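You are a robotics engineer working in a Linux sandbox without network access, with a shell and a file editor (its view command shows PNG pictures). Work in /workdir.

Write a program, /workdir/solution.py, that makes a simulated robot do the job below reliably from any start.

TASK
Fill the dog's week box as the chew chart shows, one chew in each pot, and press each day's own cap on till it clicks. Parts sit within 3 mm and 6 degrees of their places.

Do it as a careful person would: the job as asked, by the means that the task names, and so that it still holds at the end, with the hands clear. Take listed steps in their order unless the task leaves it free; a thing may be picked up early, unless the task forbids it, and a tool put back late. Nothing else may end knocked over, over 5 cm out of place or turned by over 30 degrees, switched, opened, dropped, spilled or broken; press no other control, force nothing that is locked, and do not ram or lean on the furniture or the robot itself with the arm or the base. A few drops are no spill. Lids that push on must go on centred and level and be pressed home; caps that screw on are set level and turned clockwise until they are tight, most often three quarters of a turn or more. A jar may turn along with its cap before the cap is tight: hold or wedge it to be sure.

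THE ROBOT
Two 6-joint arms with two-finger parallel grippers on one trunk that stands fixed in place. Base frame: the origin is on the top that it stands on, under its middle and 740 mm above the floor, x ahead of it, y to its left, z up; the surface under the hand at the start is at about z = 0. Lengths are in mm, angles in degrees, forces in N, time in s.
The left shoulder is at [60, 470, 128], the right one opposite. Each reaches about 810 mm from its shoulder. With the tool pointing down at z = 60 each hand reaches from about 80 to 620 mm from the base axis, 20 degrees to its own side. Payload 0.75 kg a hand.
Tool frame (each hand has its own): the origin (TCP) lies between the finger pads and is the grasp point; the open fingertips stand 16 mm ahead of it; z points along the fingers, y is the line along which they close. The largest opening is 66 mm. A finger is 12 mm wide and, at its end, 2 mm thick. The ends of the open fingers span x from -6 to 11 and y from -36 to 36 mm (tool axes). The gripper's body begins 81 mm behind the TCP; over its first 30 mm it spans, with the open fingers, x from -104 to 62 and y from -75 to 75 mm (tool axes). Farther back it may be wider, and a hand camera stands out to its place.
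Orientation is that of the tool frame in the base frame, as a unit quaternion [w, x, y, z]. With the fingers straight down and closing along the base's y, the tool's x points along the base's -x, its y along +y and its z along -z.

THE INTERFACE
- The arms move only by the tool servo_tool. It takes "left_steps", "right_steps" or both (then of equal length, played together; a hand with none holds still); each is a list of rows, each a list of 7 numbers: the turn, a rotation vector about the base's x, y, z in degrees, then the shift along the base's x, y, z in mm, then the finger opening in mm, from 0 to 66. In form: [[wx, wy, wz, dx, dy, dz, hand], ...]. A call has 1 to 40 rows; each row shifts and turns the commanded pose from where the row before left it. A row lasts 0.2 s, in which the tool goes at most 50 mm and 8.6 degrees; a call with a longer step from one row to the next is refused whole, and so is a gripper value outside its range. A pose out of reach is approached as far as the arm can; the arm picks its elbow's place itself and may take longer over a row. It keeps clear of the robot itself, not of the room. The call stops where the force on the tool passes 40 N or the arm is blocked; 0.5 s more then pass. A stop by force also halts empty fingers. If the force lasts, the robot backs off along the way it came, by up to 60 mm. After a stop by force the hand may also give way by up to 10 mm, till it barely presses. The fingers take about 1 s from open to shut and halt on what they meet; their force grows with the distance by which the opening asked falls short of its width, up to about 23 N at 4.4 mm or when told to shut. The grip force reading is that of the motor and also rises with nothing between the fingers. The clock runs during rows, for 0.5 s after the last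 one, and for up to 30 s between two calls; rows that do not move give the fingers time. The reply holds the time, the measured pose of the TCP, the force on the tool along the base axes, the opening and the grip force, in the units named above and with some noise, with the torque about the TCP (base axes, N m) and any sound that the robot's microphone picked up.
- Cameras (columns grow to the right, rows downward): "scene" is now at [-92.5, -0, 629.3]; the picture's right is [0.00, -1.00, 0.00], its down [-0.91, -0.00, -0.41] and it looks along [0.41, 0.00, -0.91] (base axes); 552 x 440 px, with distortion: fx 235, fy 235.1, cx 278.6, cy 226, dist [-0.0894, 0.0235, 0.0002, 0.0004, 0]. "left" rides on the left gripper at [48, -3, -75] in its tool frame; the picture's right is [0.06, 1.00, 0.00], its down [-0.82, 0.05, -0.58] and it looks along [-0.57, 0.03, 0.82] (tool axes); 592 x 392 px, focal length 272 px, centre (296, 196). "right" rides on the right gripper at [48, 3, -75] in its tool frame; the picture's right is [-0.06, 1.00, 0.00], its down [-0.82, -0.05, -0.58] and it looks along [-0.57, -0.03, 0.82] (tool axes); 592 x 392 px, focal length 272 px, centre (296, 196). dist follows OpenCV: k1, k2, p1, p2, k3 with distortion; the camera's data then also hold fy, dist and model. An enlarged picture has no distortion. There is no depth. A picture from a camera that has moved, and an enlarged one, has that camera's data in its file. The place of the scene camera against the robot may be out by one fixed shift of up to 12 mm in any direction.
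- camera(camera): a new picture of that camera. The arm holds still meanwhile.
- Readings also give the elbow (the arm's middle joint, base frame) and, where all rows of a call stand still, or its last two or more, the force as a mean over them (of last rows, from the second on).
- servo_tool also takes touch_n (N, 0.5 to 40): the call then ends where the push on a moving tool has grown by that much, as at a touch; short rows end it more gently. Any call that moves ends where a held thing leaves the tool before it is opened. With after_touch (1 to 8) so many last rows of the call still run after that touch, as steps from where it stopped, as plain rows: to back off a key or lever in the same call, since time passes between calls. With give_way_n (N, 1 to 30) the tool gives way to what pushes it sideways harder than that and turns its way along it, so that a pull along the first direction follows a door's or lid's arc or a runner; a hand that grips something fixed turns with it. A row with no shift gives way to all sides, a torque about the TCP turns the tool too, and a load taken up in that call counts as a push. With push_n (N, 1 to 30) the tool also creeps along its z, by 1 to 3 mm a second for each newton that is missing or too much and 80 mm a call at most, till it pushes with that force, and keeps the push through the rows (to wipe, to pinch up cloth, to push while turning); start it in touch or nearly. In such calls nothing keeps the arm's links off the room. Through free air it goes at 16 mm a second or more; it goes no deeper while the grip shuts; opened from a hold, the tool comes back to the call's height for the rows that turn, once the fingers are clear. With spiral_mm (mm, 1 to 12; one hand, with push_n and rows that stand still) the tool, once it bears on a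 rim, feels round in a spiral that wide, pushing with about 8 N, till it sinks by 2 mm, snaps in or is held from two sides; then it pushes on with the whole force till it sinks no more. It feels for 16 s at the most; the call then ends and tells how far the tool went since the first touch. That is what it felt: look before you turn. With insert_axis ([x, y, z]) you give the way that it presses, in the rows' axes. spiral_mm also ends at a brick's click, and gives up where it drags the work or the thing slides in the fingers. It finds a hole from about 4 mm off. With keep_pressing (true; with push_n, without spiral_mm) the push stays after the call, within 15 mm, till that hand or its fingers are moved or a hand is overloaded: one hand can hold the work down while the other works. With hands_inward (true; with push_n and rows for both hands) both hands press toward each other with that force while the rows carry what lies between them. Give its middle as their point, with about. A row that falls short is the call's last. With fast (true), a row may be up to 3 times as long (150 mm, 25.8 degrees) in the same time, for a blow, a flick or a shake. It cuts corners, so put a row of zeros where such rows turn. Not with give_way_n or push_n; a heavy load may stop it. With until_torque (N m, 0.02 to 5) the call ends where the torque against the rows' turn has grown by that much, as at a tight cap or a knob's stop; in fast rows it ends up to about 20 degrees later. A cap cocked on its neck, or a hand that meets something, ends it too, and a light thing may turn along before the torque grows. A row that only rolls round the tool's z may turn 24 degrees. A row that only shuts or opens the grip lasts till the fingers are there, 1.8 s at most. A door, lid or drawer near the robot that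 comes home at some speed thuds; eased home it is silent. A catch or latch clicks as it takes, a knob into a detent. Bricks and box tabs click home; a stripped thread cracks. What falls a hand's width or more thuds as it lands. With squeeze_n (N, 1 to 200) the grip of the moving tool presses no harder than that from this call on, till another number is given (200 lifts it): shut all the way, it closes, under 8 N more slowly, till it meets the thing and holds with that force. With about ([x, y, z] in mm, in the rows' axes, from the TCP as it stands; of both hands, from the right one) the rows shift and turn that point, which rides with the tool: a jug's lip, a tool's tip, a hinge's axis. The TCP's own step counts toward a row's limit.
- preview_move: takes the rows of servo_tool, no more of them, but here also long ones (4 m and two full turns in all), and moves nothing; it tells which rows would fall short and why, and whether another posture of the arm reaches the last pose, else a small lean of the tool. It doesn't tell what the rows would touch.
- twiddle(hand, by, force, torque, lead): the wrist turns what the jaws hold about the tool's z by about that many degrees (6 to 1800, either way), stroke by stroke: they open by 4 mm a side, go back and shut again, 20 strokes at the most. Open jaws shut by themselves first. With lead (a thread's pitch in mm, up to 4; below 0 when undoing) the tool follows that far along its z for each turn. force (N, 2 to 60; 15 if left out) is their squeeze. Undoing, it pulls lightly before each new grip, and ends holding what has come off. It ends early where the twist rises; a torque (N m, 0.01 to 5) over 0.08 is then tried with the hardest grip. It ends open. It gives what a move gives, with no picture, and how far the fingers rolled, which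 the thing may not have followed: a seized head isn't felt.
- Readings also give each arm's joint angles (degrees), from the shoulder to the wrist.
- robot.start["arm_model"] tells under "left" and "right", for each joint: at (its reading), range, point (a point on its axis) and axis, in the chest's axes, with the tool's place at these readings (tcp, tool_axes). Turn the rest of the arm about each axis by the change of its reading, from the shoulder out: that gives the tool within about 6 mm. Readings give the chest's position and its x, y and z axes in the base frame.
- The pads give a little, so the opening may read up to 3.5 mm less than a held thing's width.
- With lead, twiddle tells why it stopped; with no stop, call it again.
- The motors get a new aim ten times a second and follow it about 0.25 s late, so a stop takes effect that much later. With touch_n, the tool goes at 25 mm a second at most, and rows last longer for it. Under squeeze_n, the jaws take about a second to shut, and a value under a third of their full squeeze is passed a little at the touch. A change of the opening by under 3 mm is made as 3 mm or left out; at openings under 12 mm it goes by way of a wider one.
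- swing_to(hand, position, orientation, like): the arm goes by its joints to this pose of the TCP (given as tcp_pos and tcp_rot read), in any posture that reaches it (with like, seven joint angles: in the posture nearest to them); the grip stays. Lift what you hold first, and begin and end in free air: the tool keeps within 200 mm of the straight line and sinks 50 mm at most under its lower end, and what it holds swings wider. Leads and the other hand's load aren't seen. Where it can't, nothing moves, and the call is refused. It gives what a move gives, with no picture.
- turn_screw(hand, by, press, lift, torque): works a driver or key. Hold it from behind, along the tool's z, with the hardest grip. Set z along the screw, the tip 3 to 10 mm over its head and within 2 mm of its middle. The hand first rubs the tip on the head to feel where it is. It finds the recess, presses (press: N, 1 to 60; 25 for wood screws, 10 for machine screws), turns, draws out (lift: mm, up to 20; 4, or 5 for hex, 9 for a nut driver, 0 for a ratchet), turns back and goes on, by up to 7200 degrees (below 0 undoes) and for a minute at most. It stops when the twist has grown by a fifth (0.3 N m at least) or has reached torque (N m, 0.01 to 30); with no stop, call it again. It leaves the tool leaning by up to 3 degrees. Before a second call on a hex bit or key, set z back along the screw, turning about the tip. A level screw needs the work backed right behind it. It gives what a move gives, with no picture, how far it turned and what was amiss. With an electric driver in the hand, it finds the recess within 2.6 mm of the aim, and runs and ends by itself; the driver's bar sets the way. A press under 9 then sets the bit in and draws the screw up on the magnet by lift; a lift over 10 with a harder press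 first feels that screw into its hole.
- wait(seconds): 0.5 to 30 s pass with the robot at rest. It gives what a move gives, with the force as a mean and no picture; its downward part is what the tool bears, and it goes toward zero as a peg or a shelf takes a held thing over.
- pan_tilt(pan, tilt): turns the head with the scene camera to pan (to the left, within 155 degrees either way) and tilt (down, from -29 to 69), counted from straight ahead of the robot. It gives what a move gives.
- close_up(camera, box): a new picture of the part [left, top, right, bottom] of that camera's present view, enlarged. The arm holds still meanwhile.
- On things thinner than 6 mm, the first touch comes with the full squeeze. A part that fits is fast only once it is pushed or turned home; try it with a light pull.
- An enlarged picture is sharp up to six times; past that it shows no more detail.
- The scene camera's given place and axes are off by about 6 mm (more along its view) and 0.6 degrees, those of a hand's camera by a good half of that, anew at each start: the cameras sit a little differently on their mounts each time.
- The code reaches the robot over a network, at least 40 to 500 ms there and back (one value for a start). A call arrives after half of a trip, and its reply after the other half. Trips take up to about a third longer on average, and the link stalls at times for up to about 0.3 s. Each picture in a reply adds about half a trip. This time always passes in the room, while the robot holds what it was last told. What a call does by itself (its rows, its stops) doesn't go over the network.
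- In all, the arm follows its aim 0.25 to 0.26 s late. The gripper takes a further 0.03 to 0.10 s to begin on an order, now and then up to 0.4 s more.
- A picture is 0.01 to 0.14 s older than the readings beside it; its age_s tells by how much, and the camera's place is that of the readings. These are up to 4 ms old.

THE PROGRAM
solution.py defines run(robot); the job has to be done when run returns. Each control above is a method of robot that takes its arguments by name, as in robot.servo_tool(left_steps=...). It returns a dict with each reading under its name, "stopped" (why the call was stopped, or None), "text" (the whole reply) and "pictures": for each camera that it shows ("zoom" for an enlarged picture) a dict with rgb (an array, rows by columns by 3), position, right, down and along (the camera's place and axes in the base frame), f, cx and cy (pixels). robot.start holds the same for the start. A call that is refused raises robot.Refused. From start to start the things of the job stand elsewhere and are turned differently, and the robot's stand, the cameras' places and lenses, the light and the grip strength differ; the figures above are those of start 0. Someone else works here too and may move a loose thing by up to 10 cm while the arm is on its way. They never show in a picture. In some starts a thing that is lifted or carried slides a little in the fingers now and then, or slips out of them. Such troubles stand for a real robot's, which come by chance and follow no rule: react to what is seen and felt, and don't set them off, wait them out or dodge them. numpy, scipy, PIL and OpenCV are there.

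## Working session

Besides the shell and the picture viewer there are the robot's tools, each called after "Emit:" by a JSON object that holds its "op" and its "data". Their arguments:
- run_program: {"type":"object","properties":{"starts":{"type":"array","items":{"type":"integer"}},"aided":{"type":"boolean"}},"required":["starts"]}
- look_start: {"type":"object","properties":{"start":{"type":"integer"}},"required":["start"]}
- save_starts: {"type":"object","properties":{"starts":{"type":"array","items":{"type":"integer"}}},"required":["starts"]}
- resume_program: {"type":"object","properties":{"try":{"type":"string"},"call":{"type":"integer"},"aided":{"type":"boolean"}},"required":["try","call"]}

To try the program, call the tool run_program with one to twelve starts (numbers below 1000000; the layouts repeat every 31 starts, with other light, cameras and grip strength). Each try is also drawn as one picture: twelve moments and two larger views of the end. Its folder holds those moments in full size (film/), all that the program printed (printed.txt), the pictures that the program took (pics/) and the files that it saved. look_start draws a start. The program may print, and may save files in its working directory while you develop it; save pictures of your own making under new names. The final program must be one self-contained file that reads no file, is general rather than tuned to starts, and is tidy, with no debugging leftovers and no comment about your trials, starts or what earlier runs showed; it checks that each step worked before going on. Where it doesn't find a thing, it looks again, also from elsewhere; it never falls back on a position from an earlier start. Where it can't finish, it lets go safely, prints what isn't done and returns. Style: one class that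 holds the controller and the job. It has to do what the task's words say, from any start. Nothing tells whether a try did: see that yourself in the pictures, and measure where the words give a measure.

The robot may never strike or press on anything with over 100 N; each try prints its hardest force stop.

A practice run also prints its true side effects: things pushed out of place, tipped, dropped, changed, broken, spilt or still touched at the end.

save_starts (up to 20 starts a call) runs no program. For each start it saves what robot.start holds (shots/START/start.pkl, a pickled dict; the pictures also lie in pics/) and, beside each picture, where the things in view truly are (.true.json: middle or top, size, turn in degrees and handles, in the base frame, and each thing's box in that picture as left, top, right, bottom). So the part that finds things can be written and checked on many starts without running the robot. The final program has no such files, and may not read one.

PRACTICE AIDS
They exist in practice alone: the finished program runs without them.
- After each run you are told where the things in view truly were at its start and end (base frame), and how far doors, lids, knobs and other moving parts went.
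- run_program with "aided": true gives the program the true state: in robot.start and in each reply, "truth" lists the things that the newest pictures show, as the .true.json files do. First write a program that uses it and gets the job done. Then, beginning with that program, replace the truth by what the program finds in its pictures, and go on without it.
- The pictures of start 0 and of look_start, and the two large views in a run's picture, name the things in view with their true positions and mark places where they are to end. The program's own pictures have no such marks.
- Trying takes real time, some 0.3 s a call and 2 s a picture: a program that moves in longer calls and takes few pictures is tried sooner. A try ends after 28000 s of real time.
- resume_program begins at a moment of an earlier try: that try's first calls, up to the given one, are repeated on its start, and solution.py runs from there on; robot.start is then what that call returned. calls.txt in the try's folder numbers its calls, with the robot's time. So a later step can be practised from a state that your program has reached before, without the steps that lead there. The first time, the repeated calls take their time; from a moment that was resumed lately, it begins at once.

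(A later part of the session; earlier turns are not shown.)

```bash
cd /workdir && sed -n 1,260p src/b_vision.py
```

```text
# ---------------------------------------------------------------- shapes

def ring(radius, z, sides=48, middle=(0, 0)):
    angles = np.arange(sides) * 2 * np.pi / sides
    return np.c_[middle[0] + radius * np.cos(angles), middle[1] + radius * np.sin(angles), np.full(sides, z)]


def rounded(half, corner, z, middle=(0, 0)):
    """The border of a level rectangle with rounded corners."""
    arc = ring(corner, z, 24) @ rot_z(np.pi / 24).T
    arc[:, :2] += np.sign(arc[:, :2]) * (np.array(half) - corner) + middle
    return arc


def pot_middle(day, z=POT_TOP):
    return np.array([(day - 3) * POT_PITCH, POT_Y, z])


def cap_shape():
    """A cap with the middle of its lower edge at the origin."""
    return np.vstack([ring(CAP_RADIUS, 0), ring(CAP_RADIUS, HEIGHT - 1.5), ring(CAP_RADIUS - 1.5, HEIGHT)])


def chew_shape(kind, lying):
    """A chew with the middle of its foot at the origin and a flat side or, if it lies, an end facing y."""
    sides, width, corner = CHEWS[kind]

    def level(z, inset):
        arcs = ring(corner - inset, z, 24) @ rot_z(np.pi / 24).T
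        bearings = (np.floor((np.arange(24) + 0.5) * sides / 24 - sides / 4) + sides / 4 + 0.5) * 2 * np.pi / sides
        return arcs + np.c_[np.cos(bearings), np.sin(bearings), 0 * bearings] * (width / 2 - corner) / np.cos(np.pi / sides)
    points = np.vstack([level(0, 1), level(1.2, 0), level(HEIGHT - 1.2, 0), level(HEIGHT, 1)])
    return points[:, [0, 2, 1]] + (0, -HEIGHT / 2, width / 2) if lying else points


def loose_shape(thing):
    return cap_shape() if thing.kind == "cap" else chew_shape(thing.colour, thing.lying)


def on_chart(points):
    """Points of the sheet (from its top left corner, right and down) in the chart's frame."""
    points = np.asarray(points, float)
    up = CHART_SIZE[1] - points[..., 1]
    return np.stack([points[..., 0] - CHART_SIZE[0] / 2, up * np.sin(CHART_LEAN), 2 + up * np.cos(CHART_LEAN)], -1)


def chart_row(day):
    return 57 + 36.85 * day


def chart_parts():
    sheet = on_chart([(x, y) for x in (0, CHART_SIZE[0]) for y in (0, CHART_SIZE[1])])
    return [(sheet, "grey")] + [(on_chart(rounded((41.5, 15.2), 7, 0, (58.2, chart_row(day)))), DAYS[day]) for day in range(7)]


def fingertip_outline(side, opening):
    """The corners of a fingertip's outline as the hand's camera sees it."""
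    corners = np.array([(11.5, 9.8, 2), (8.7, 1.85, 16), (8.7, 0, 16), (-1.2, 0, 16), (-6.2, 0.85, 2)])
    return (corners + (0, opening / 2, 0)) * (1, side, 1)


def finger_shapes(side, opening):
    """A finger and the links beside it."""
    root, links = (np.array([(x, y + opening / 2, z) for x, z in ((near, -40), (-25, -49)) for y in ys]) * (1, side, 1)
                   for near, ys in ((20, (5, 29)), (25, (20, 70))))
    return np.vstack([fingertip_outline(side, opening), root]), links


def box_parts(eye, capped=()):
    """The week box as convex (points, colour) parts, those first that are covered when seen from eye."""
    board = [rounded((BOARD_HALF[0] - inset, BOARD_HALF[1] - inset), 4 - inset, z)
             for z, inset in ((0, 2), (2, 0), (BOARD_TOP - 2.4, 0), (BOARD_TOP - 1, 0.6), (BOARD_TOP - 0.4, 2))]
    sides = [(x, y, z) for x in np.linspace(-160, 160, 9) for y in (-BOARD_HALF[1], BOARD_HALF[1]) for z in (2, 12)]
    parts = [(np.vstack(board + [sides]), "wood")]
    parts += [(rounded((20, 10), 5, BOARD_TOP, (pot_middle(day)[0], LABEL_Y)), DAYS[day]) for day in range(7)]
    for day in sorted(range(7), key=lambda day: -abs(pot_middle(day)[0] - eye[0])):
        levels = ((POT_RADIUS, BOARD_TOP - 0.4), (POT_RADIUS, POT_TOP - 0.7), (POT_RADIUS - 0.7, POT_TOP))
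        parts.append((np.vstack([ring(r, z, 48, pot_middle(day)) for r, z in levels]), "grey"))
        if day in capped:
            parts.append((cap_shape() + pot_middle(day, CAP_SEAT), DAYS[day]))
    return parts


_DBG = []  # DEV
# ---------------------------------------------------------------- pictures

def tint(rgb):
    """A colour without its brightness, so that shadows do not change it."""
    rgb = np.asarray(rgb, np.float32)
    red, green, blue = rgb[..., 0], rgb[..., 1], rgb[..., 2]
    total = red + green + blue + 10
    return np.stack([(red - green) / total, (red + green - 2 * blue) / (1.73 * total)], -1)


def likeness(tints, colour, glare=0.0):
    """How well the tints agree with a colour, from 0 to 1; glare may take that share of its saturation."""
    hue, least, most = COLOURS[colour]
    least *= 1 - glare
    along, aside = np.moveaxis(tints @ rot_z(hue * DEG)[:2, :2].astype(np.float32), -1, 0)
    paler, deeper = np.maximum(least - along, 0) / max(0.3 * least, 0.025), np.maximum(along - most, 0) / 0.04
    return np.exp(-(paler ** 2 + deeper ** 2 + (aside / (0.035 + 0.07 * np.abs(along))) ** 2) / 2)


def white_balance(picture):
    """Channel gains that give the mat, the commonest green in the picture, its colour in white light."""
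    pixels = cv2.blur(picture["rgb"].astype(np.float32), (5, 5))[::3, ::3].reshape(-1, 3)
    pixels = pixels[(pixels[:, 1] > 40) & (pixels[:, 1] < 115) & (pixels[:, 1] > 1.1 * pixels[:, 0])]
    tints, middle = tint(pixels), tint(MAT)
    for spread in (0.06, 0.04, 0.025, 0.02, 0.02):
        weights = np.exp(-((tints - middle) ** 2).sum(1) / (2 * spread ** 2))
        middle = weights @ tints / weights.sum()
    gains = np.array(MAT) / (weights @ pixels)
    return (gains / gains.mean()).astype(np.float32)


def make_view(picture, gains):
    rgb = picture["rgb"] * gains
    return SimpleNamespace(rgb=rgb, tints=tint(cv2.GaussianBlur(rgb, (0, 0), 0.8)), f=picture["f"],
                           centre=np.array([picture["cx"], picture["cy"]]) - 0.5,
                           size=np.array(rgb.shape[1::-1]), pose=picture_pose(picture), covers=[])


def join_tiles(tiles):
    """One wide picture from enlarged parts of a camera's view."""
    size, f, centre = (1440, 800), 600.0, (720.0, 460.0)
    wide = dict(tiles[0], f=f, cx=centre[0], cy=centre[1])
    total, weights = np.zeros((*size[::-1], 3), np.float32), np.full((*size[::-1], 1), 1e-6, np.float32)

    def lens(picture):
        inner = np.array([[picture["f"], 0, picture["cx"] - 0.5], [0, picture["f"], picture["cy"] - 0.5], [0, 0, 1]])
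        return inner @ picture_pose(picture)[:3, :3].T
    for tile in tiles:
        rows, columns = (np.minimum(np.arange(count), np.arange(count)[::-1]) for count in tile["rgb"].shape[:2])
        weight = np.minimum.outer(rows, columns).astype(np.float32)[..., None] ** 2
        warp = lens(wide) @ np.linalg.inv(lens(tile))
        total += cv2.warpPerspective(tile["rgb"] * weight, warp, size)
        weights += cv2.warpPerspective(weight, warp, size)[..., None]
    return dict(wide, rgb=total / weights)


def project(view, points):
    """Pixels of points that are given in the camera's frame."""
    return points[..., :2] / np.maximum(points[..., 2:], 1) * view.f + view.centre


def on_level(view, pixels, z):
    """World points at height z that are seen at these pixels."""
    pixels = np.asarray(pixels, float)
    rays = np.concatenate([(pixels - view.centre) / view.f, np.ones_like(pixels[..., :1])], -1) @ view.pose[:3, :3].T
    return view.pose[:3, 3] + rays * (z - view.pose[2, 3]) / np.minimum(rays[..., 2:], -1e-3)


def sample(image, pixels, outside=0.0):
    pixels = np.asarray(pixels, np.float32)
    return cv2.remap(image, pixels[..., 0], pixels[..., 1], cv2.INTER_LINEAR, borderValue=(outside,) * 4)


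def silhouette(view, points):
    """Those of the points (camera frame) that make up the outline, clockwise, and their pixels."""
    points = points[points[:, 2] > 12]
    if len(points) < 3:
        return points[:0], np.zeros((0, 2))
    pixels = project(view, points)
    order = cv2.convexHull(pixels.astype(np.float32), returnPoints=False).ravel()
    return points[order], pixels[order]


def paint(view, shapes):
    """For each pixel the number of the last shape (camera frame) that covers it, else -1."""
    owner = np.full(view.size[::-1], -1, np.int16)
    for number, points in enumerate(shapes):
        pixels = silhouette(view, points)[1]
        if len(pixels) > 2:
            cv2.fillConvexPoly(owner, np.round(pixels * 4).astype(np.int32), number, shift=2)
    return owner


def visible_border(view, parts, placing, covers, spacing):
    """Points (parts' frame) on the visible borders between colours, their outward normals and parts."""
    shapes = [apply(placing, points) for points, _ in parts]
    owner = paint(view, shapes + list(covers))
    colours = np.array([colour for _, colour in parts] + [""] * (len(covers) + 1))
    found = [(np.zeros((0, 3)), np.zeros((0, 2)), np.zeros(0, int))]
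    for number, shape in enumerate(shapes):
        corners, pixels = silhouette(view, shape)
        if len(corners) < 3:
            continue
        sides = np.roll(pixels, -1, 0) - pixels
        lengths = np.hypot(*sides.T) + 1e-9
        marks = np.arange(0, lengths.sum(), spacing)
        side = np.minimum(np.searchsorted(np.cumsum(lengths), marks), len(sides) - 1)
        share = (1 - (np.cumsum(lengths)[side] - marks) / lengths[side])[:, None]
        first, second = corners[side], np.roll(corners, -1, 0)[side]
        share = share * first[:, 2:] / (share * first[:, 2:] + (1 - share) * second[:, 2:])
        points = first + share * (second - first)
        normals = sides[side][:, ::-1] * (1, -1) / lengths[side, None]
        at = project(view, points)
        keep = ((at > 5) & (at < view.size - 6)).all(1)
        points, normals, at = points[keep], normals[keep], at[keep]
        within, beyond = (owner[tuple(np.round(at + reach * normals).astype(int).T[::-1])] for reach in (-2.5, 3.5))
        keep = (within == number) & (beyond < number) & (colours[beyond] != colours[number])
        found.append((points[keep], normals[keep], np.full(keep.sum(), number)))
    points, normals, numbers = (np.concatenate(column) for column in zip(*found))
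    return apply(inv(placing), points), normals, numbers


def find_edges(view, pixels, normals, colours, reach):
    """How far along each normal its colour ends, and how clearly (0 to 1)."""
    band = 7
    offsets = np.arange(-2 * reach - band, 2 * reach + band + 1) / 2
    lines = pixels[:, None] + offsets[:, None] * normals[:, None]
    across = normals[:, None, ::-1] * (1, -1)
    rgb = sum(sample(view.rgb, lines + side * across) for side in (-1, 0, 1)) / 3
    tints = tint(gaussian_filter1d(rgb, 1.0, axis=1))
    like = np.zeros(tints.shape[:2], np.float32)
    for colour in set(colours):
        like[colours == colour] = likeness(tints[colours == colour], colour)
    like = uniform_filter1d(like, band, axis=1)
    drop = like[:, :-band - 1] - like[:, band + 1:]
    places = offsets[(band + 1) // 2:-(band + 1) // 2]
    best = (drop * np.exp(-(places / reach) ** 2 / 2)).argmax(1)
    rows = np.arange(len(best))
    slope = np.linalg.norm(gaussian_filter1d(rgb, 1.6, axis=1, order=1), axis=2)
    near = np.abs(offsets - places[best, None]) <= 2
    peak = np.clip((slope * near).argmax(1), 1, len(offsets) - 2)
    before, top, after = slope[rows, peak - 1], slope[rows, peak], slope[rows, peak + 1]
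    between = np.clip((before - after) / np.minimum(2 * (before - 2 * top + after), -1e-6), -1, 1)
    return offsets[peak] + between / 2, drop[rows, best] * ((top >= before) & (top >= after))


def fit_outline(view, parts, placing, expected, spread, covers, reaches, spacing=4.0):
    """Move the parts from their placing in the camera's frame till their outlines lie on colour borders.

    spread is the covariance of the step from the expected placing, in the parts' frame. The result holds the
    new placing, what the picture alone tells about such a step (weight) and the share of the outline found.
    """
    colours = np.array([colour for _, colour in parts])
    prior = np.linalg.inv(spread)
    for reach in reaches:
        points, normals, numbers = visible_border(view, parts, placing, covers, spacing)
        if len(points) < 12:
            return SimpleNamespace(placing=expected, weight=np.zeros((6, 6)), share=0.0)
        pixels = project(view, apply(placing, points))
        offsets, clarity = find_edges(view, pixels, normals, colours[numbers], reach)
        edges = pixels + offsets[:, None] * normals
        for scale in (reach / 1.5, reach / 2.5, reach / 4, reach / 5):
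            seen = apply(placing, points)
            misses = ((edges - project(view, seen)) * normals).sum(1)
            pull = np.c_[normals, -(normals * seen[:, :2]).sum(1) / seen[:, 2]] * view.f / seen[:, 2:]
            pull = pull @ placing[:3, :3]
            slopes = np.c_[pull, np.cross(points, pull)]
            trust = np.clip(2.5 * clarity - 0.4, 0, 1) / (1 + (misses / scale) ** 2) ** 2
            weight = (slopes.T * trust) @ slopes / 2.5
            step = np.linalg.solve(weight + prior, slopes.T @ (trust * misses) / 2.5 - prior @ step_of(inv(expected) @ placing))
            placing = placing @ small_pose(step)
    found = (clarity > 0.25) & (np.abs(misses) < np.maximum(1.3, 0.45 * view.f / seen[:, 2]))
    labels = found[np.isin(colours[numbers], DAYS)]
    share = min(found.mean(), 1.5 * (labels.sum() + 5) / (len(labels) + 5))
    _DBG[:] = points, edges, found, misses, numbers  # DEV
    return SimpleNamespace(placing=placing, weight=weight, share=share)
```

```bash
cd /workdir && sed -n 261,500p src/b_vision.py
```

```text
def fit_cap(view, colour, expected, shifts, tilts):
    """The placing near the expected one at which a cap's rims lie on edges and its top has its colour.

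    shifts and tilts tell how far it may be off. Its wall mirrors what is round it, so edges of any kind count.
    """
    rims = np.vstack([ring(CAP_RADIUS - 1.5, HEIGHT, 64), ring(CAP_RADIUS, HEIGHT - 1.5, 40), ring(CAP_RADIUS, 0, 40)])
    pixels = project(view, apply(expected, rims))
    along = project(view, apply(expected, rims @ rot_z(0.01).T)) - pixels
    facing = (rims[:, :2] * (inv(expected)[:3, 3] - rims)[:, :2]).sum(1) > 0
    covered = cv2.dilate(paint(view, view.covers), np.ones((7, 7))).astype(np.float32)
    keep = (facing | (rims[:, 2] > 0)) & (sample(covered, pixels[None])[0] == -1)
    if keep.sum() < 20:
        return SimpleNamespace(placing=expected, score=0.0, found=False)
    down, right = (along[keep] * (-1, 1) / np.linalg.norm(along[keep], axis=1)[:, None]).T
    rows, columns = np.gradient(cv2.GaussianBlur(view.rgb, (0, 0), 0.8), axis=(0, 1))
    energy = np.dstack([(columns * columns).sum(2), (columns * rows).sum(2), (rows * rows).sum(2)])
    energy = energy / (energy[..., :1] + energy[..., 2:] + 150)
    face = likeness(view.tints, colour, 0.5).astype(np.float32)
    top, points = expected @ pose(place=(0, 0, HEIGHT)), np.vstack([ring(18, HEIGHT, 24), rims[keep]]) - (0, 0, HEIGHT)
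    spread = np.r_[shifts, np.array(tilts) * DEG, 1e-4]
    random, middle, doubt = np.random.default_rng(0), np.zeros(6), np.diag(spread ** 2)
    for blur in (4, 3, 2, 2, 1.4, 1.4, 1, 0.6, 0.6, 0.3, 0.3):
        steps = random.multivariate_normal(middle, doubt, 600)
        tried = points @ Rotation.from_rotvec(steps[:, 3:]).as_matrix().transpose(0, 2, 1) + steps[:, None, :3]
        pixels = project(view, apply(top, tried))
        edges = sample(cv2.GaussianBlur(energy, (0, 0), blur), pixels[:, 24:])
        edges = (edges * np.c_[right ** 2, 2 * right * down, down ** 2]).sum(2).mean(1)
        within = sample(face, pixels[:, :24]).mean(1)
        unlikely = 0.003 * np.log1p((3 * steps / spread) ** 2).sum(1) + 0.008 * ((steps / spread)[:, 3:5] ** 2).sum(1)
        best = np.argsort(edges + 0.3 * within - unlikely)[-50:]
        middle, doubt = steps[best].mean(0), 1.5 * np.cov(steps[best].T)
    placing, edges, within = top @ small_pose(middle) @ pose(place=(0, 0, -HEIGHT)), edges[best].mean(), within[best].mean()
    _capfit(view, colour, expected, placing, edges, within)  # DEV
    return SimpleNamespace(placing=placing, score=edges + 0.3 * within, found=edges > 0.3 and within > 0.7)


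def find_cap(view, colour, rough):
    """Fit a cap that lies near this placing, at any height and slant."""
    tilts = [(0, 0, 0), *ring(28 * DEG, 0, 6)]
    starts = [rough @ pose(place=(0, 0, HEIGHT)) @ pose(rot(tilt)) @ pose(place=(0, 0, -HEIGHT)) for tilt in tilts]
    fits = [fit_cap(view, colour, start, (9, 9, 9), (10, 10)) for start in starts]
    fits = [fit_cap(view, colour, fit.placing, (2, 2, 4), (5, 5)) for fit in sorted(fits, key=lambda fit: -fit.score)[:3]]
    return max(fits, key=lambda fit: fit.score)


def colour_maps(view, colours, blur):
    return {colour: cv2.GaussianBlur(likeness(view.tints, colour).astype(np.float32), (0, 0), blur) for colour in colours}


def border_scores(view, maps, parts, placing, covers, steps, band):
    """For each small step from a placing, how well the parts' colours end within band pixels of their borders."""
    points, normals, numbers = visible_border(view, parts, placing, covers, 6.0 if len(parts) > 1 else 3.0)
    if len(points) < 12:
        return np.full(len(steps), -1.0)
    colours = np.array([colour for _, colour in parts])[numbers]
    pixels = project(view, apply(placing, points + steps[:, None, :3] + np.cross(steps[:, None, 3:], points)))
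    return sum(side * sample(maps[colour], (pixels - band * side * normals)[:, colours == colour]).sum(1)
               for colour in set(colours) for side in (1, -1)) / len(points)


def best_shift(view, parts, placing, covers, reach, turns):
    """The placing, shifted and turned in the parts' xy plane, at which their colours end at their borders."""
    line = np.linspace(-reach, reach, 21)
    steps = np.array([(x, y, 0, 0, 0, 0) for x in line for y in line])
    maps, placings = colour_maps(view, {colour for _, colour in parts}, 1.2), [placing @ pose(rot_z(turn)) for turn in turns]
    scores = np.array([border_scores(view, maps, parts, turned, covers, steps, 2.5) for turned in placings])
    turn, step = np.unravel_index(scores.argmax(), scores.shape)
    return placings[turn] @ small_pose(steps[step]) if scores.max() > 0 else placing


def best_step(view, parts, placing, covers, spread):
    """The step from a placing, likely by this covariance, after which the parts' colours end at their borders."""
    random, steps = np.random.default_rng(0), np.zeros((1, 6))
    for scale, band in ((1.4, 9), (0.6, 7), (0.3, 5), (0.15, 4), (0.08, 3)):
        steps = random.choice(steps, 1500) + scale * random.multivariate_normal(np.zeros(6), spread, 1500)
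        scores = border_scores(view, colour_maps(view, {colour for _, colour in parts}, band / 2), parts, placing, covers, steps, band)
        steps = steps[np.argsort(scores - 0.004 * (steps @ np.linalg.inv(spread) * steps).sum(1))[-15:]]
    return steps[-1]


def search_table(view, probes, xs, ys, yaws):
    """The pose on the table at which the probes (points, colour, weight) best show their colours."""
    maps, best = colour_maps(view, {colour for _, colour, _ in probes}, 2.0), (-np.inf, None)
    places = np.array([(x, y, 0) for x in xs for y in ys])
    for yaw in yaws:
        scores = sum(weight * sample(maps[colour], project(view, apply(inv(view.pose), points @ rot_z(yaw).T + places[:, None]))).mean(1)
                     for points, colour, weight in probes)
        if scores.max() > best[0]:
            best = (scores.max(), pose(rot_z(yaw), places[scores.argmax()]))
    return best[1]


def level_pose(found, z=0.0):
    return pose(rot_z(yaw_of(found)), [*found[:2, 3], z])


def refine_on_table(view, parts, rough, least=0.4):
    """The pose near a rough one at which the parts fit a wide view, at the height that their size gives."""
    placing, spread = inv(view.pose) @ level_pose(rough), np.diag(np.r_[10, 10, 10, 0.4 * DEG, 0.4 * DEG, 4 * DEG] ** 2)
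    fit = fit_outline(view, parts, placing, placing, spread, [], (10, 6, 4, 3))
    _log('scene fit', parts[0][1], fit.share)  # DEV
    found = view.pose @ fit.placing
    return level_pose(found, found[2, 3]) if fit.share > least else None


def find_box(view, capped, last=None):
    """The week box's pose; it is looked for where it was last seen, then on the whole table."""
    def refine(rough, least):
        return refine_on_table(view, box_parts(apply(inv(rough), view.pose[:3, 3]), capped), rough, least)

    found = None if last is None else refine(last, 0.62)
    if found is not None:
        return found
    label = np.array([(x, y, BOARD_TOP) for x in (-14, 0, 14) for y in (LABEL_Y - 7, LABEL_Y + 6)])
    board = [(x, y) for x in np.linspace(-161, 161, 8) for y in (-38, 36)] + [(x, y) for x in (-165, 165) for y in (-20, 0, 20)]
    probes = [(np.c_[board, np.full(len(board), BOARD_TOP)], "wood", 5)]
    for day in range(7):
        probes.append((label + pot_middle(day) * (1, 0, 0), DAYS[day], 0.5 if day in capped else 1))
        if day in capped:
            probes.append((ring(15, CAP_SEAT + HEIGHT, 6, pot_middle(day)), DAYS[day], 1))
    rough = search_table(view, probes, np.arange(40, 560, 8), np.arange(-400, 400, 8), np.arange(0, 360, 5) * DEG)
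    return refine(rough, 0.4)


def find_chart(view):
    probes = [(on_chart([(x, chart_row(day) + y) for x in (24, 92) for y in (-8, 8)]), DAYS[day], 1) for day in range(7)]
    probes.append((on_chart([(x, y) for x in (110, 410) for y in (10, 150, 290)]), "grey", 4))
    rough = search_table(view, probes, np.arange(300, 720, 8), np.arange(-400, 400, 8), np.arange(-140, -39, 4) * DEG)
    return refine_on_table(view, chart_parts(), rough)


def chew_shown(view, points):
    """Which chew's colour these world points have, if any."""
    tints = sample(view.tints, project(view, apply(inv(view.pose), points))[None])[0]
    shares = {kind: likeness(tints, kind).mean() for kind in CHEWS}
    kind = max(shares, key=shares.get)
    return kind if shares[kind] > 0.3 else None


def read_chart(view, chart):
    """Each day's chew, by the symbol beside the day's label."""
    return [chew_shown(view, apply(chart, on_chart(ring(6, 0, 12, (135, chart_row(day)))))) for day in range(7)]


def from_above(view, level, half, covers):
    """The view laid on the xy plane of a pose, at 2 mm a pixel, without what the covers (camera frame) hide."""
    xs, ys = np.meshgrid(*(np.arange(-reach, reach, 2.0) for reach in half))
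    points = apply(level, np.dstack([xs, ys, 0 * xs]))
    pixels = project(view, apply(inv(view.pose), points))
    free = (paint(view, covers) < 0).astype(np.float32)[..., None]
    return SimpleNamespace(tints=sample(view.tints * free, pixels), points=points,
                           brightness=sample(view.rgb * free, pixels).mean(2))


def news(above, before):
    """A view from above with all left blank that looks as it did before."""
    lighter = np.log((above.brightness + 20) / (before.brightness + 20))
    change = np.hypot(np.linalg.norm(above.tints - before.tints, axis=2) / 0.07, (lighter - np.median(lighter)) / 0.3)
    changed = cv2.morphologyEx((change > 1).astype(np.uint8), cv2.MORPH_OPEN, np.ones((3, 3), np.uint8))
    changed = cv2.morphologyEx(changed, cv2.MORPH_CLOSE, np.ones((9, 9), np.uint8))
    return SimpleNamespace(tints=above.tints * changed[..., None], points=above.points)


def on_mat(above):
    """A view from above with all left blank that lies beyond the table."""
    mat = cv2.morphologyEx((likeness(above.tints, "mat") > 0.5).astype(np.uint8), cv2.MORPH_OPEN, np.ones((15, 15), np.uint8))
    if mat.any():
        cv2.fillConvexPoly(mat, cv2.convexHull(cv2.findNonZero(mat)), 1)
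    return SimpleNamespace(tints=above.tints * mat[..., None], points=above.points, brightness=above.brightness * mat)


def split_blob(pixels, count):
    """Split a blob's pixels into so many equal parts along its length."""
    spread = pixels - pixels.mean(0)
    return np.array_split(pixels[np.argsort(spread @ np.linalg.eigh(spread.T @ spread)[1][:, -1])], count)


def find_spots(above, colour):
    """Places of things of this colour and size in a view from above, the likeliest first."""
    area = 400 if colour in CHEWS else 1900
    like = likeness(above.tints, colour)
    mask = cv2.morphologyEx((like > 0.5).astype(np.uint8), cv2.MORPH_CLOSE, np.ones((3, 3), np.uint8))
    spots = []
    for outline in cv2.findContours(mask, cv2.RETR_EXTERNAL, cv2.CHAIN_APPROX_SIMPLE)[0]:
        if cv2.contourArea(outline) * 4 < 0.15 * area:
            continue
        blob = np.argwhere(cv2.fillConvexPoly(np.zeros_like(mask), cv2.convexHull(outline), 1))
        for part in split_blob(blob, 2 if colour in CHEWS and 4 * len(blob) > 1.8 * area else 1):
            inside, sides = tuple(part.T), np.array(cv2.minAreaRect(part.astype(np.int32))[1]) + 1
            quality = like[inside].mean() * np.exp(-np.log(4 * len(part) / area) ** 2) * min(1, 1.5 * sides.min() / sides.max())
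            if quality > 0.2:
                spots.append((quality, above.points[inside].mean(0)))
    return [place for _, place in sorted(spots, key=lambda spot: -spot[0])]


def find_dish(above):
    white = (likeness(above.tints, "grey") > 0.5) & (above.brightness > 85)
    mask = cv2.morphologyEx(white.astype(np.uint8), cv2.MORPH_CLOSE, np.ones((5, 5), np.uint8))
    for outline in sorted(cv2.findContours(mask, cv2.RETR_EXTERNAL, cv2.CHAIN_APPROX_SIMPLE)[0], key=cv2.contourArea)[::-1]:
        middle, sides, angle = cv2.minAreaRect(above.points[outline[:, 0, 1], outline[:, 0, 0], :2].astype(np.float32))
        if np.abs(np.sort(sides)[::-1] - 2 * np.array(DISH_HALF)).max() < 35:
            return pose(rot_z((angle + 90 * (sides[0] < sides[1])) * DEG), [*middle, 0])
    return None


def match_corners(view, corners, reach):
    """The shift in pixels that lays a line through these corners on edges, and how strong those are."""
    slopes = np.gradient(cv2.GaussianBlur(np.log(view.rgb + 25), (0, 0), 1.0), axis=(0, 1))
    patches = []
    for first, second in zip(corners, corners[1:]):
        length = np.linalg.norm(second - first)
        along = (second - first) / length
        edges = np.tanh(4 * np.linalg.norm(slopes[1] * along[1] - slopes[0] * along[0], axis=2)).astype(np.float32)
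        patches += [cv2.getRectSubPix(edges, (2 * reach + 1,) * 2, tuple(first + way * along))
                    for way in np.arange(0.5, length, 1.5)]
    scores = np.mean(patches, 0)
    row, column = np.unravel_index(scores[1:-1, 1:-1].argmax(), (2 * reach - 1,) * 2)
    peak = scores[row:row + 3, column:column + 3]
    between = [(a - c) / (2 * (a - 2 * b + c) - 1e-9) for a, b, c in (peak[1], peak[:, 1])]
    return np.array([column, row]) + 1 + np.clip(between, -1, 1) - reach, peak[1, 1]


def find_fingers(view, placing, opening):
    """The shift of the tool from this placing in the camera's frame, and how far to trust it."""
    slopes, misses, strengths = [], [], []
    for side in (-1, 1):
        corners = apply(placing, fingertip_outline(side, opening))
        pixels = project(view, corners)
        shift, strength = match_corners(view, pixels, int(0.08 * view.f))
        slopes.append(np.c_[np.eye(2), (view.centre - pixels[2] - shift) / view.f])
        misses.append(-slopes[-1] @ corners[2])
        strengths.append(strength)
    shift, left_over = np.linalg.lstsq(np.vstack(slopes), np.concatenate(misses), rcond=None)[:2]
    return shift, min(strengths) ** 2 / (1 + left_over.sum() ** 2)
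```

```bash
cd /workdir && sed -n 1,300p src/c_job.py
```

```text
# ---------------------------------------------------------------- the controller and the job

def require(condition, trouble):
    if not condition:
        raise RuntimeError(trouble)


def make_arm(start, name):
    model, tool = start["arm_model"][name], read_pose(start, name)
    points = np.array(model["point"])
    arm = SimpleNamespace(name=name, side=1 if name == "left" else -1, shoulder=points[1] + start["chest position"],
                          links=np.linalg.norm(np.diff([points[1], points[3], points[5], model["tcp"]], axis=0), axis=1))
    # The commanded pose and what each joint's command needs on top of the angle that it is to read.
    arm.command, arm.bias = pose(tool_axes(0), tool[:3, 3] + (0, 0, 6)), np.zeros(6)
    arm.drive_doubt = np.diag(np.r_[3, 3, 6, np.full(3, 0.2 * DEG), np.full(6, 0.4 * DEG)] ** 2)
    arm.offsets, arm.offset_doubt = np.zeros(8), OFFSET_DOUBT
    arm.given_mount = arm.mount = inv(tool) @ picture_pose(start["pictures"][name])
    arm.gains, arm.finger_shifts = white_balance(start["pictures"][name]), []
    arm.opening, arm.held, arm.grasp, arm.parked, arm.sighted = 66.0, None, None, False, False
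    arm.failures = []
    return arm


def make_thing(kind, colour, place):
    return SimpleNamespace(kind=kind, colour=colour, pose=place, lying=False,
                           name="week box" if kind == "box" else f"{colour} {kind}")


def best_of(ways):
    """The stance that costs least."""
    return min(ways.values(), key=lambda way: way[0])[1]


def square_yaws(thing):
    """The yaws at which the fingers meet a chew's flat sides, or leave a tilted cap's slant as it is."""
    if thing.kind == "cap":
        uphill = np.arctan2(thing.pose[1, 2], thing.pose[0, 2])
        return uphill + np.array([-15, 0, 15, 165, 180, 195]) * DEG if tilt_of(thing.pose) > 12 * DEG else []
    sides, width, corner = (2, HEIGHT, 0) if thing.lying else CHEWS[thing.colour]
    return yaw_of(thing.pose) + np.arange(sides) * 2 * np.pi / sides if corner < width / 2 else []


def upright_lean(arm):
    """The tool's lean at which the held thing is upright."""
    return np.arctan2(-arm.grasp[0, 2], -arm.grasp[2, 2])


def between_fingers(grasp):
    """A cap's pose in the tool's frame as the fingers leave it: centred, and tilted only about the closing line."""
    axes = rot_y(np.arctan2(grasp[0, 2], grasp[2, 2]))
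    middle = np.array([0, 0, HEIGHT / 2])
    return pose(axes, apply(grasp, middle) * (1, 0, 1) - axes @ middle)


class WeekBoxJob:
    """Surveys the table, does one step with the hand camera's help, and surveys again.

    A step that does not work raises RuntimeError; the hand then lets go safely and the step is planned anew.
    """

    def __init__(self, robot):
        self.robot = robot
        self.arms = [make_arm(robot.start, name) for name in ("left", "right")]
        self.pan = self.box = self.chart = self.dish = self.bare_box = None
        self.menu, self.loose = [None] * 7, []
        self.filled, self.occupied, self.capped, self.clicked = set(), set(), set(), set()
        self.clicks = 0
        self.note(robot.start)

    # ------------------------------------------------------------ moving the soft joints

    def note(self, reply):
        self.reply = reply
        self.clicks += "snap" in str(reply.get("heard"))
        for arm in self.arms:
            arm.q = inverse(arm, read_pose(reply, arm.name))
            arm.width = reply[arm.name + "_gripper_width"]

    def send(self, arm, aims, **options):
        """Command these joint angles, one after the other."""
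        rows = []
        for aim in aims:
            tool = forward(arm, aim)
            turn = turn_of(tool[:3, :3] @ arm.command[:3, :3].T) / DEG
            shift = tool[:3, 3] - arm.command[:3, 3]
            count = int(max(np.linalg.norm(turn) / 8.4, np.linalg.norm(shift) / 49)) + 1
            rows += [[*map(float, turn / count), *map(float, shift / count), float(arm.opening)]] * count
            arm.command = tool
        arm.parked = False
        for first in range(0, len(rows), 40):
            self.note(self.robot.servo_tool(**{arm.name + "_steps": rows[first:first + 40]}, **options))
            if self.reply["stopped"]:
                arm.command = forward(arm, arm.q)
                arm.drive_doubt = arm.drive_doubt + np.diag(np.r_[np.full(3, 4), np.full(3, DEG), np.zeros(6)] ** 2)
                break

    def aim(self, arm, q, way=0):
        """The command that brings the joints to q when they come this way; with no way it keeps them there."""
        return q + sag(q) + arm.bias + way * FRICTION

    def learn(self, arm, aim, way, doubt, travel):
        """Learn, from where the joints have come to rest, where the command lies and what they need."""
        drift = (0.02 * DEG) ** 2 + (0.0006 * travel) ** 2
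        arm.drive_doubt = arm.drive_doubt + np.diag(np.r_[np.zeros(6), np.full(6, drift)])
        slopes = np.c_[-np.linalg.inv(point_slopes(arm, aim)), np.eye(6)]
        gain = arm.drive_doubt @ slopes.T @ np.linalg.inv(slopes @ arm.drive_doubt @ slopes.T + np.diag(doubt ** 2))
        step = gain @ (aim - self.aim(arm, arm.q, way))
        arm.drive_doubt = arm.drive_doubt - gain @ slopes @ arm.drive_doubt
        arm.command = pose(rot(step[3:6]) @ arm.command[:3, :3], arm.command[:3, 3] + step[:3])
        arm.bias = arm.bias + step[6:]

    def follow(self, arm, path, learn=True):
        """Go through these joint readings and come to rest at the last."""
        way, aims, start = np.zeros(6), [], arm.q
        for before, q in zip([start, *path], path):
            way = np.where(np.abs(q - before) > 0.01 * DEG, np.sign(q - before), way)
            if not aims:
                aims.append(self.aim(arm, before, 0.8 * way))
            aims.append(self.aim(arm, q, way))
        self.send(arm, aims + aims[-1:] * 4 + [self.aim(arm, path[-1])])
        travel = np.abs(path[-1] - start).sum()
        drift = (0.02 * DEG) ** 2 + min(0.004 * travel, 0.2 * DEG) ** 2
        arm.offset_doubt = arm.offset_doubt + np.diag(np.r_[np.full(6, drift), 0, 0])
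        require(not self.reply["stopped"], f"the {arm.name} arm stopped: {self.reply['stopped']}")
        if learn:
            crept = np.sign(arm.q - start) * (np.abs(arm.q - start) > 0.08 * DEG)
            doubt = np.where(way, SCATTER, np.where(crept, 1.5 * SCATTER, 2 * FRICTION + DEG))
            self.learn(arm, aims[-1], np.where(way, way, crept), doubt, travel)

    def tool(self, arm, q=None):
        """Where the tool truly is, now or at these readings."""
        return pose(place=(*arm.offsets[6:], 0)) @ forward(arm, (arm.q if q is None else q) + arm.offsets[:6])

    def joints(self, arm, tool):
        """The readings at which the tool truly has this pose."""
        return inverse(arm, pose(place=(*-arm.offsets[6:], 0)) @ tool) - arm.offsets[:6]

    def slopes(self, arm, point):
        return point_slopes(arm, arm.q + arm.offsets[:6], point)

    def move(self, arm, last):
        """Go to these readings along a straight line, slowing toward its end."""
        ends = [forward(arm, q)[:3, 3] for q in (arm.q, last)]
        count = int(max(np.linalg.norm(ends[1] - ends[0]) / 20, np.abs(last - arm.q).max() / (6 * DEG))) + 1
        shares = np.r_[np.arange(1, count), count - 0.4, count - 0.1, count] / count
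        self.follow(arm, [inverse(arm, pose(forward(arm, arm.q + share * (last - arm.q))[:3, :3],
                                            ends[0] + share * (ends[1] - ends[0]))) for share in shares])

    def lift(self, arm, height, learn=True):
        """Raise or lower the hand by the shoulder alone, while friction holds all other joints still."""
        turn = height / self.slopes(arm, GRIP)[2, 1]
        shares = np.linspace(0, 1, int(abs(turn) / (0.6 * DEG)) + 2)[1:]
        self.follow(arm, [arm.q + np.eye(6)[1] * share * turn for share in shares], learn)

    def rise(self, arm, z):
        """Take the grip point straight up to z, or by the shoulder where the arm is stretched."""
        height = z - apply(self.tool(arm), GRIP)[2]
        if height > 8 and arm.q[2] < 60 * DEG:
            self.lift(arm, height)
        elif height > 8:
            self.move(arm, self.joints(arm, pose(place=(0, 0, height)) @ self.tool(arm)))

    def hover(self, arm, goal, height):
        """Go to where the shoulder alone can lower the tool to the goal."""
        q = self.joints(arm, goal)
        self.move(arm, q - np.eye(6)[1] * height / np.hypot(*(goal[:3, 3] - arm.shoulder)[:2]))

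    def line_up(self, arm, point, target, tolerance):
        """Steer a point of the tool over a target, for the shoulder to lower it; returns how far it has to go.

        point and target are asked anew after each correction, so they may look again.
        """
        for tries_left in range(6, -1, -1):
            goal, held = target(), point()
            q = arm.q.copy()
            for _ in range(2):
                slopes = point_slopes(arm, q + arm.offsets[:6], held)[:3]
                q[1] += (goal - apply(self.tool(arm, q), held))[2] / slopes[2, 1]
            miss = goal - apply(self.tool(arm, q), held)
            _log('line_up', miss[:2])  # DEV
            if np.linalg.norm(miss) < tolerance * (1 if tries_left > 2 else 1.5) or not tries_left:
                require(np.linalg.norm(miss) < 3 * tolerance, f"the {arm.name} hand does not get to its place")
                return apply(self.tool(arm), held)[2] - goal[2]
            joints = [0, 1, 2] if np.linalg.norm(miss) > 3 else [1, 3, 4] if np.sin(q[4]) > 0.5 else [0, 1, 4]
            q[joints] += np.linalg.solve(slopes[:, joints], miss)
            self.follow(arm, [np.r_[q[0], arm.q[1], q[2:]]])

    def lower(self, arm, point, z, learn=True):
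        """Bring a point of the tool to the height z by the shoulder."""
        for _ in range(3):
            height = z - apply(self.tool(arm), point)[2]
            if abs(height) < 1.2:
                break
            self.lift(arm, height, learn)

    def push(self, arm, point, force):
        """Press straight down with this force at a point of the tool."""
        torques = self.slopes(arm, point)[2] * -force
        aim = self.aim(arm, arm.q, np.tanh(torques / STIFFNESS / FRICTION * 4))
        first = inverse(arm, arm.command)
        self.send(arm, [first + share * (aim + torques / STIFFNESS - first) for share in (0.33, 0.67, 1, 1, 1)])

    def relax(self, arm):
        self.send(arm, [self.aim(arm, arm.q)] * 2)

    def grip(self, arm, opening, **options):
        arm.opening = float(np.clip(opening, 0, 66))
        self.send(arm, [inverse(arm, arm.command)] * 2, **options)

    # ------------------------------------------------------------ seeing with the hand's camera

    def hand_view(self, arm, points=None):
        """A picture from the hand, enlarged round these world points, with the camera's true pose."""
        if points is None:
            picture = self.robot.camera(camera=arm.name)["pictures"][arm.name]
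        else:
            plain = make_view(self.robot.start["pictures"][arm.name], arm.gains)
            pixels = project(plain, apply(inv(self.tool(arm) @ arm.mount), points))
            half = np.minimum(max(np.ptp(pixels, axis=0) / plain.size) * plain.size / 2 + (18, 12), plain.size / 2)
            middle = np.clip((pixels.max(0) + pixels.min(0)) / 2, half, plain.size - half)
            box = [int(edge) for edge in np.r_[middle - half, middle + half]]
            picture = self.robot.close_up(camera=arm.name, box=box)["pictures"]["zoom"]
        view = make_view(picture, arm.gains)
        if points is None and not arm.held and arm.width > 20:
            self.find_mount(arm, view)
        view.pose = self.tool(arm) @ arm.mount
        view.covers = [apply(inv(arm.mount), shape) for side in (-1, 1) for shape in finger_shapes(side, arm.width - 1)]
        return view

    def find_mount(self, arm, view):
        """Refine where the camera sits against the fingertips that it sees."""
        arm.finger_shifts = arm.finger_shifts[-20:] + [find_fingers(view, inv(arm.given_mount), arm.width)]
        shifts, trust = (np.array(column) for column in zip(*arm.finger_shifts))
        agree = trust / (1 + ((shifts[:, None] - shifts) ** 2).sum(2)) ** 2
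        weights = agree[(agree.sum(1) * trust ** 0.5).argmax()]
        middle = weights @ shifts / weights.sum()
        weights = trust / (1 + ((shifts - middle) ** 2).sum(1) / 2) ** 2
        arm.mount = arm.given_mount @ pose(place=-weights @ shifts / weights.sum())

    def parts(self, thing, placing=None):
        return box_parts(inv(placing)[:3, 3], self.capped) if thing.kind == "box" else [(loose_shape(thing), thing.colour)]

    def step_slopes(self, arm, place):
        """How the step by which a thing is seen off its pose changes with the arm's offsets."""
        slopes = np.c_[self.slopes(arm, apply(inv(self.tool(arm)), place[:3, 3])), np.eye(6)[:, :2]]
        return -np.kron(np.eye(2), place[:3, :3].T) @ slopes

    def sight(self, arm):
        """Find the arm's offsets roughly, by laying all known things at once on a picture from the hand."""
        view, frame = self.hand_view(arm), level_pose(self.tool(arm))
        groups = [] if self.dish is None else [(self.dish, [(rounded(DISH_HALF, 12, DISH_TOP), "grey")])]
        groups += [(thing.pose, self.parts(thing, inv(view.pose) @ thing.pose)) for thing in [self.box] + self.loose]
        parts = [(apply(inv(frame) @ place, points), colour) for place, group in groups for points, colour in group]
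        slopes = self.step_slopes(arm, frame)
        spread = slopes @ OFFSET_DOUBT @ slopes.T + np.diag(np.r_[3, 3, 3, np.full(3, 1.5 * DEG)] ** 2)
        gain = OFFSET_DOUBT @ slopes.T @ np.linalg.inv(spread)
        arm.offsets = arm.offsets + gain @ best_step(view, parts, inv(view.pose) @ frame, view.covers, spread)
        arm.offset_doubt, arm.sighted = OFFSET_DOUBT - 0.7 * gain @ spread @ gain.T, True
        _log('sighted', arm.name, arm.offsets[:6] / DEG, arm.offsets[6:])  # DEV

    def fit_standing(self, arm, thing, view, reach):
        """Fit a thing that stands level in a hand's view, up to reach from where it is expected."""
        covers = view.covers + ([apply(inv(arm.mount) @ arm.grasp, loose_shape(arm.held))] if arm.held else [])
        expected = placing = inv(view.pose) @ thing.pose
        parts, slopes = self.parts(thing, placing), self.step_slopes(arm, thing.pose)
        own = np.r_[np.full(2, 6 if reach > 5 else 1.5), 0.2, 0.1 * DEG, 0.1 * DEG, (1.5 if reach else 0.3) * DEG]
        if reach and thing.kind == "box":
            spread = slopes @ arm.offset_doubt @ slopes.T + np.diag(own ** 2)
            placing = placing @ small_pose(best_step(view, parts, placing, covers, spread))
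        elif reach:
            placing = best_shift(view, parts, placing, covers, reach, [0])
        if reach and thing.kind == "chew":
            sides = 2 if thing.lying else CHEWS[thing.colour][0]
            placing = best_shift(view, parts, placing, covers, 3, np.arange(-180, 180, 30) / sides * DEG)
            turn = pose(rot_z(yaw_of(inv(expected) @ placing)))
            expected, slopes, own[5] = expected @ turn, self.step_slopes(arm, thing.pose @ turn), 10 * DEG
        spread = slopes @ arm.offset_doubt @ slopes.T + np.diag(own ** 2)
        fit = fit_outline(view, parts, placing, expected, spread, covers, (10, 6, 4, 3) if reach else (6, 4, 3))
        return SimpleNamespace(**vars(fit), step=step_of(inv(expected) @ fit.placing), slopes=slopes, spread=spread, thing=thing)

    def locate(self, arm, thing, view, reach=0.0):
        """Find a standing thing in a hand's view; this refines both its place and the arm's offsets."""
        fit = self.fit_standing(arm, thing, view, reach)
        if thing.kind == "chew" and fit.share < 0.8:
            toppled = self.fit_standing(arm, SimpleNamespace(**{**vars(thing), "lying": not thing.lying}), view, reach)
            fit = toppled if toppled.share > fit.share + 0.12 else fit
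        if fit.share < 0.5:
            return False
        gain = arm.offset_doubt @ fit.slopes.T @ np.linalg.inv(fit.spread)
        arm.offsets = arm.offsets + gain @ fit.step
        arm.offset_doubt = arm.offset_doubt - gain @ (fit.spread - np.linalg.inv(np.linalg.inv(fit.spread) + fit.weight)) @ gain.T
        view.pose = self.tool(arm) @ arm.mount
        thing.pose, thing.lying = level_pose(view.pose @ fit.placing, thing.pose[2, 3]), fit.thing.lying
        return True

    def locate_tilted(self, thing, view):
        """Fit a cap that need not stand level in a hand's view."""
        fit = find_cap(view, thing.colour, inv(view.pose) @ thing.pose)
        if fit.found:
            thing.pose = view.pose @ fit.placing
```

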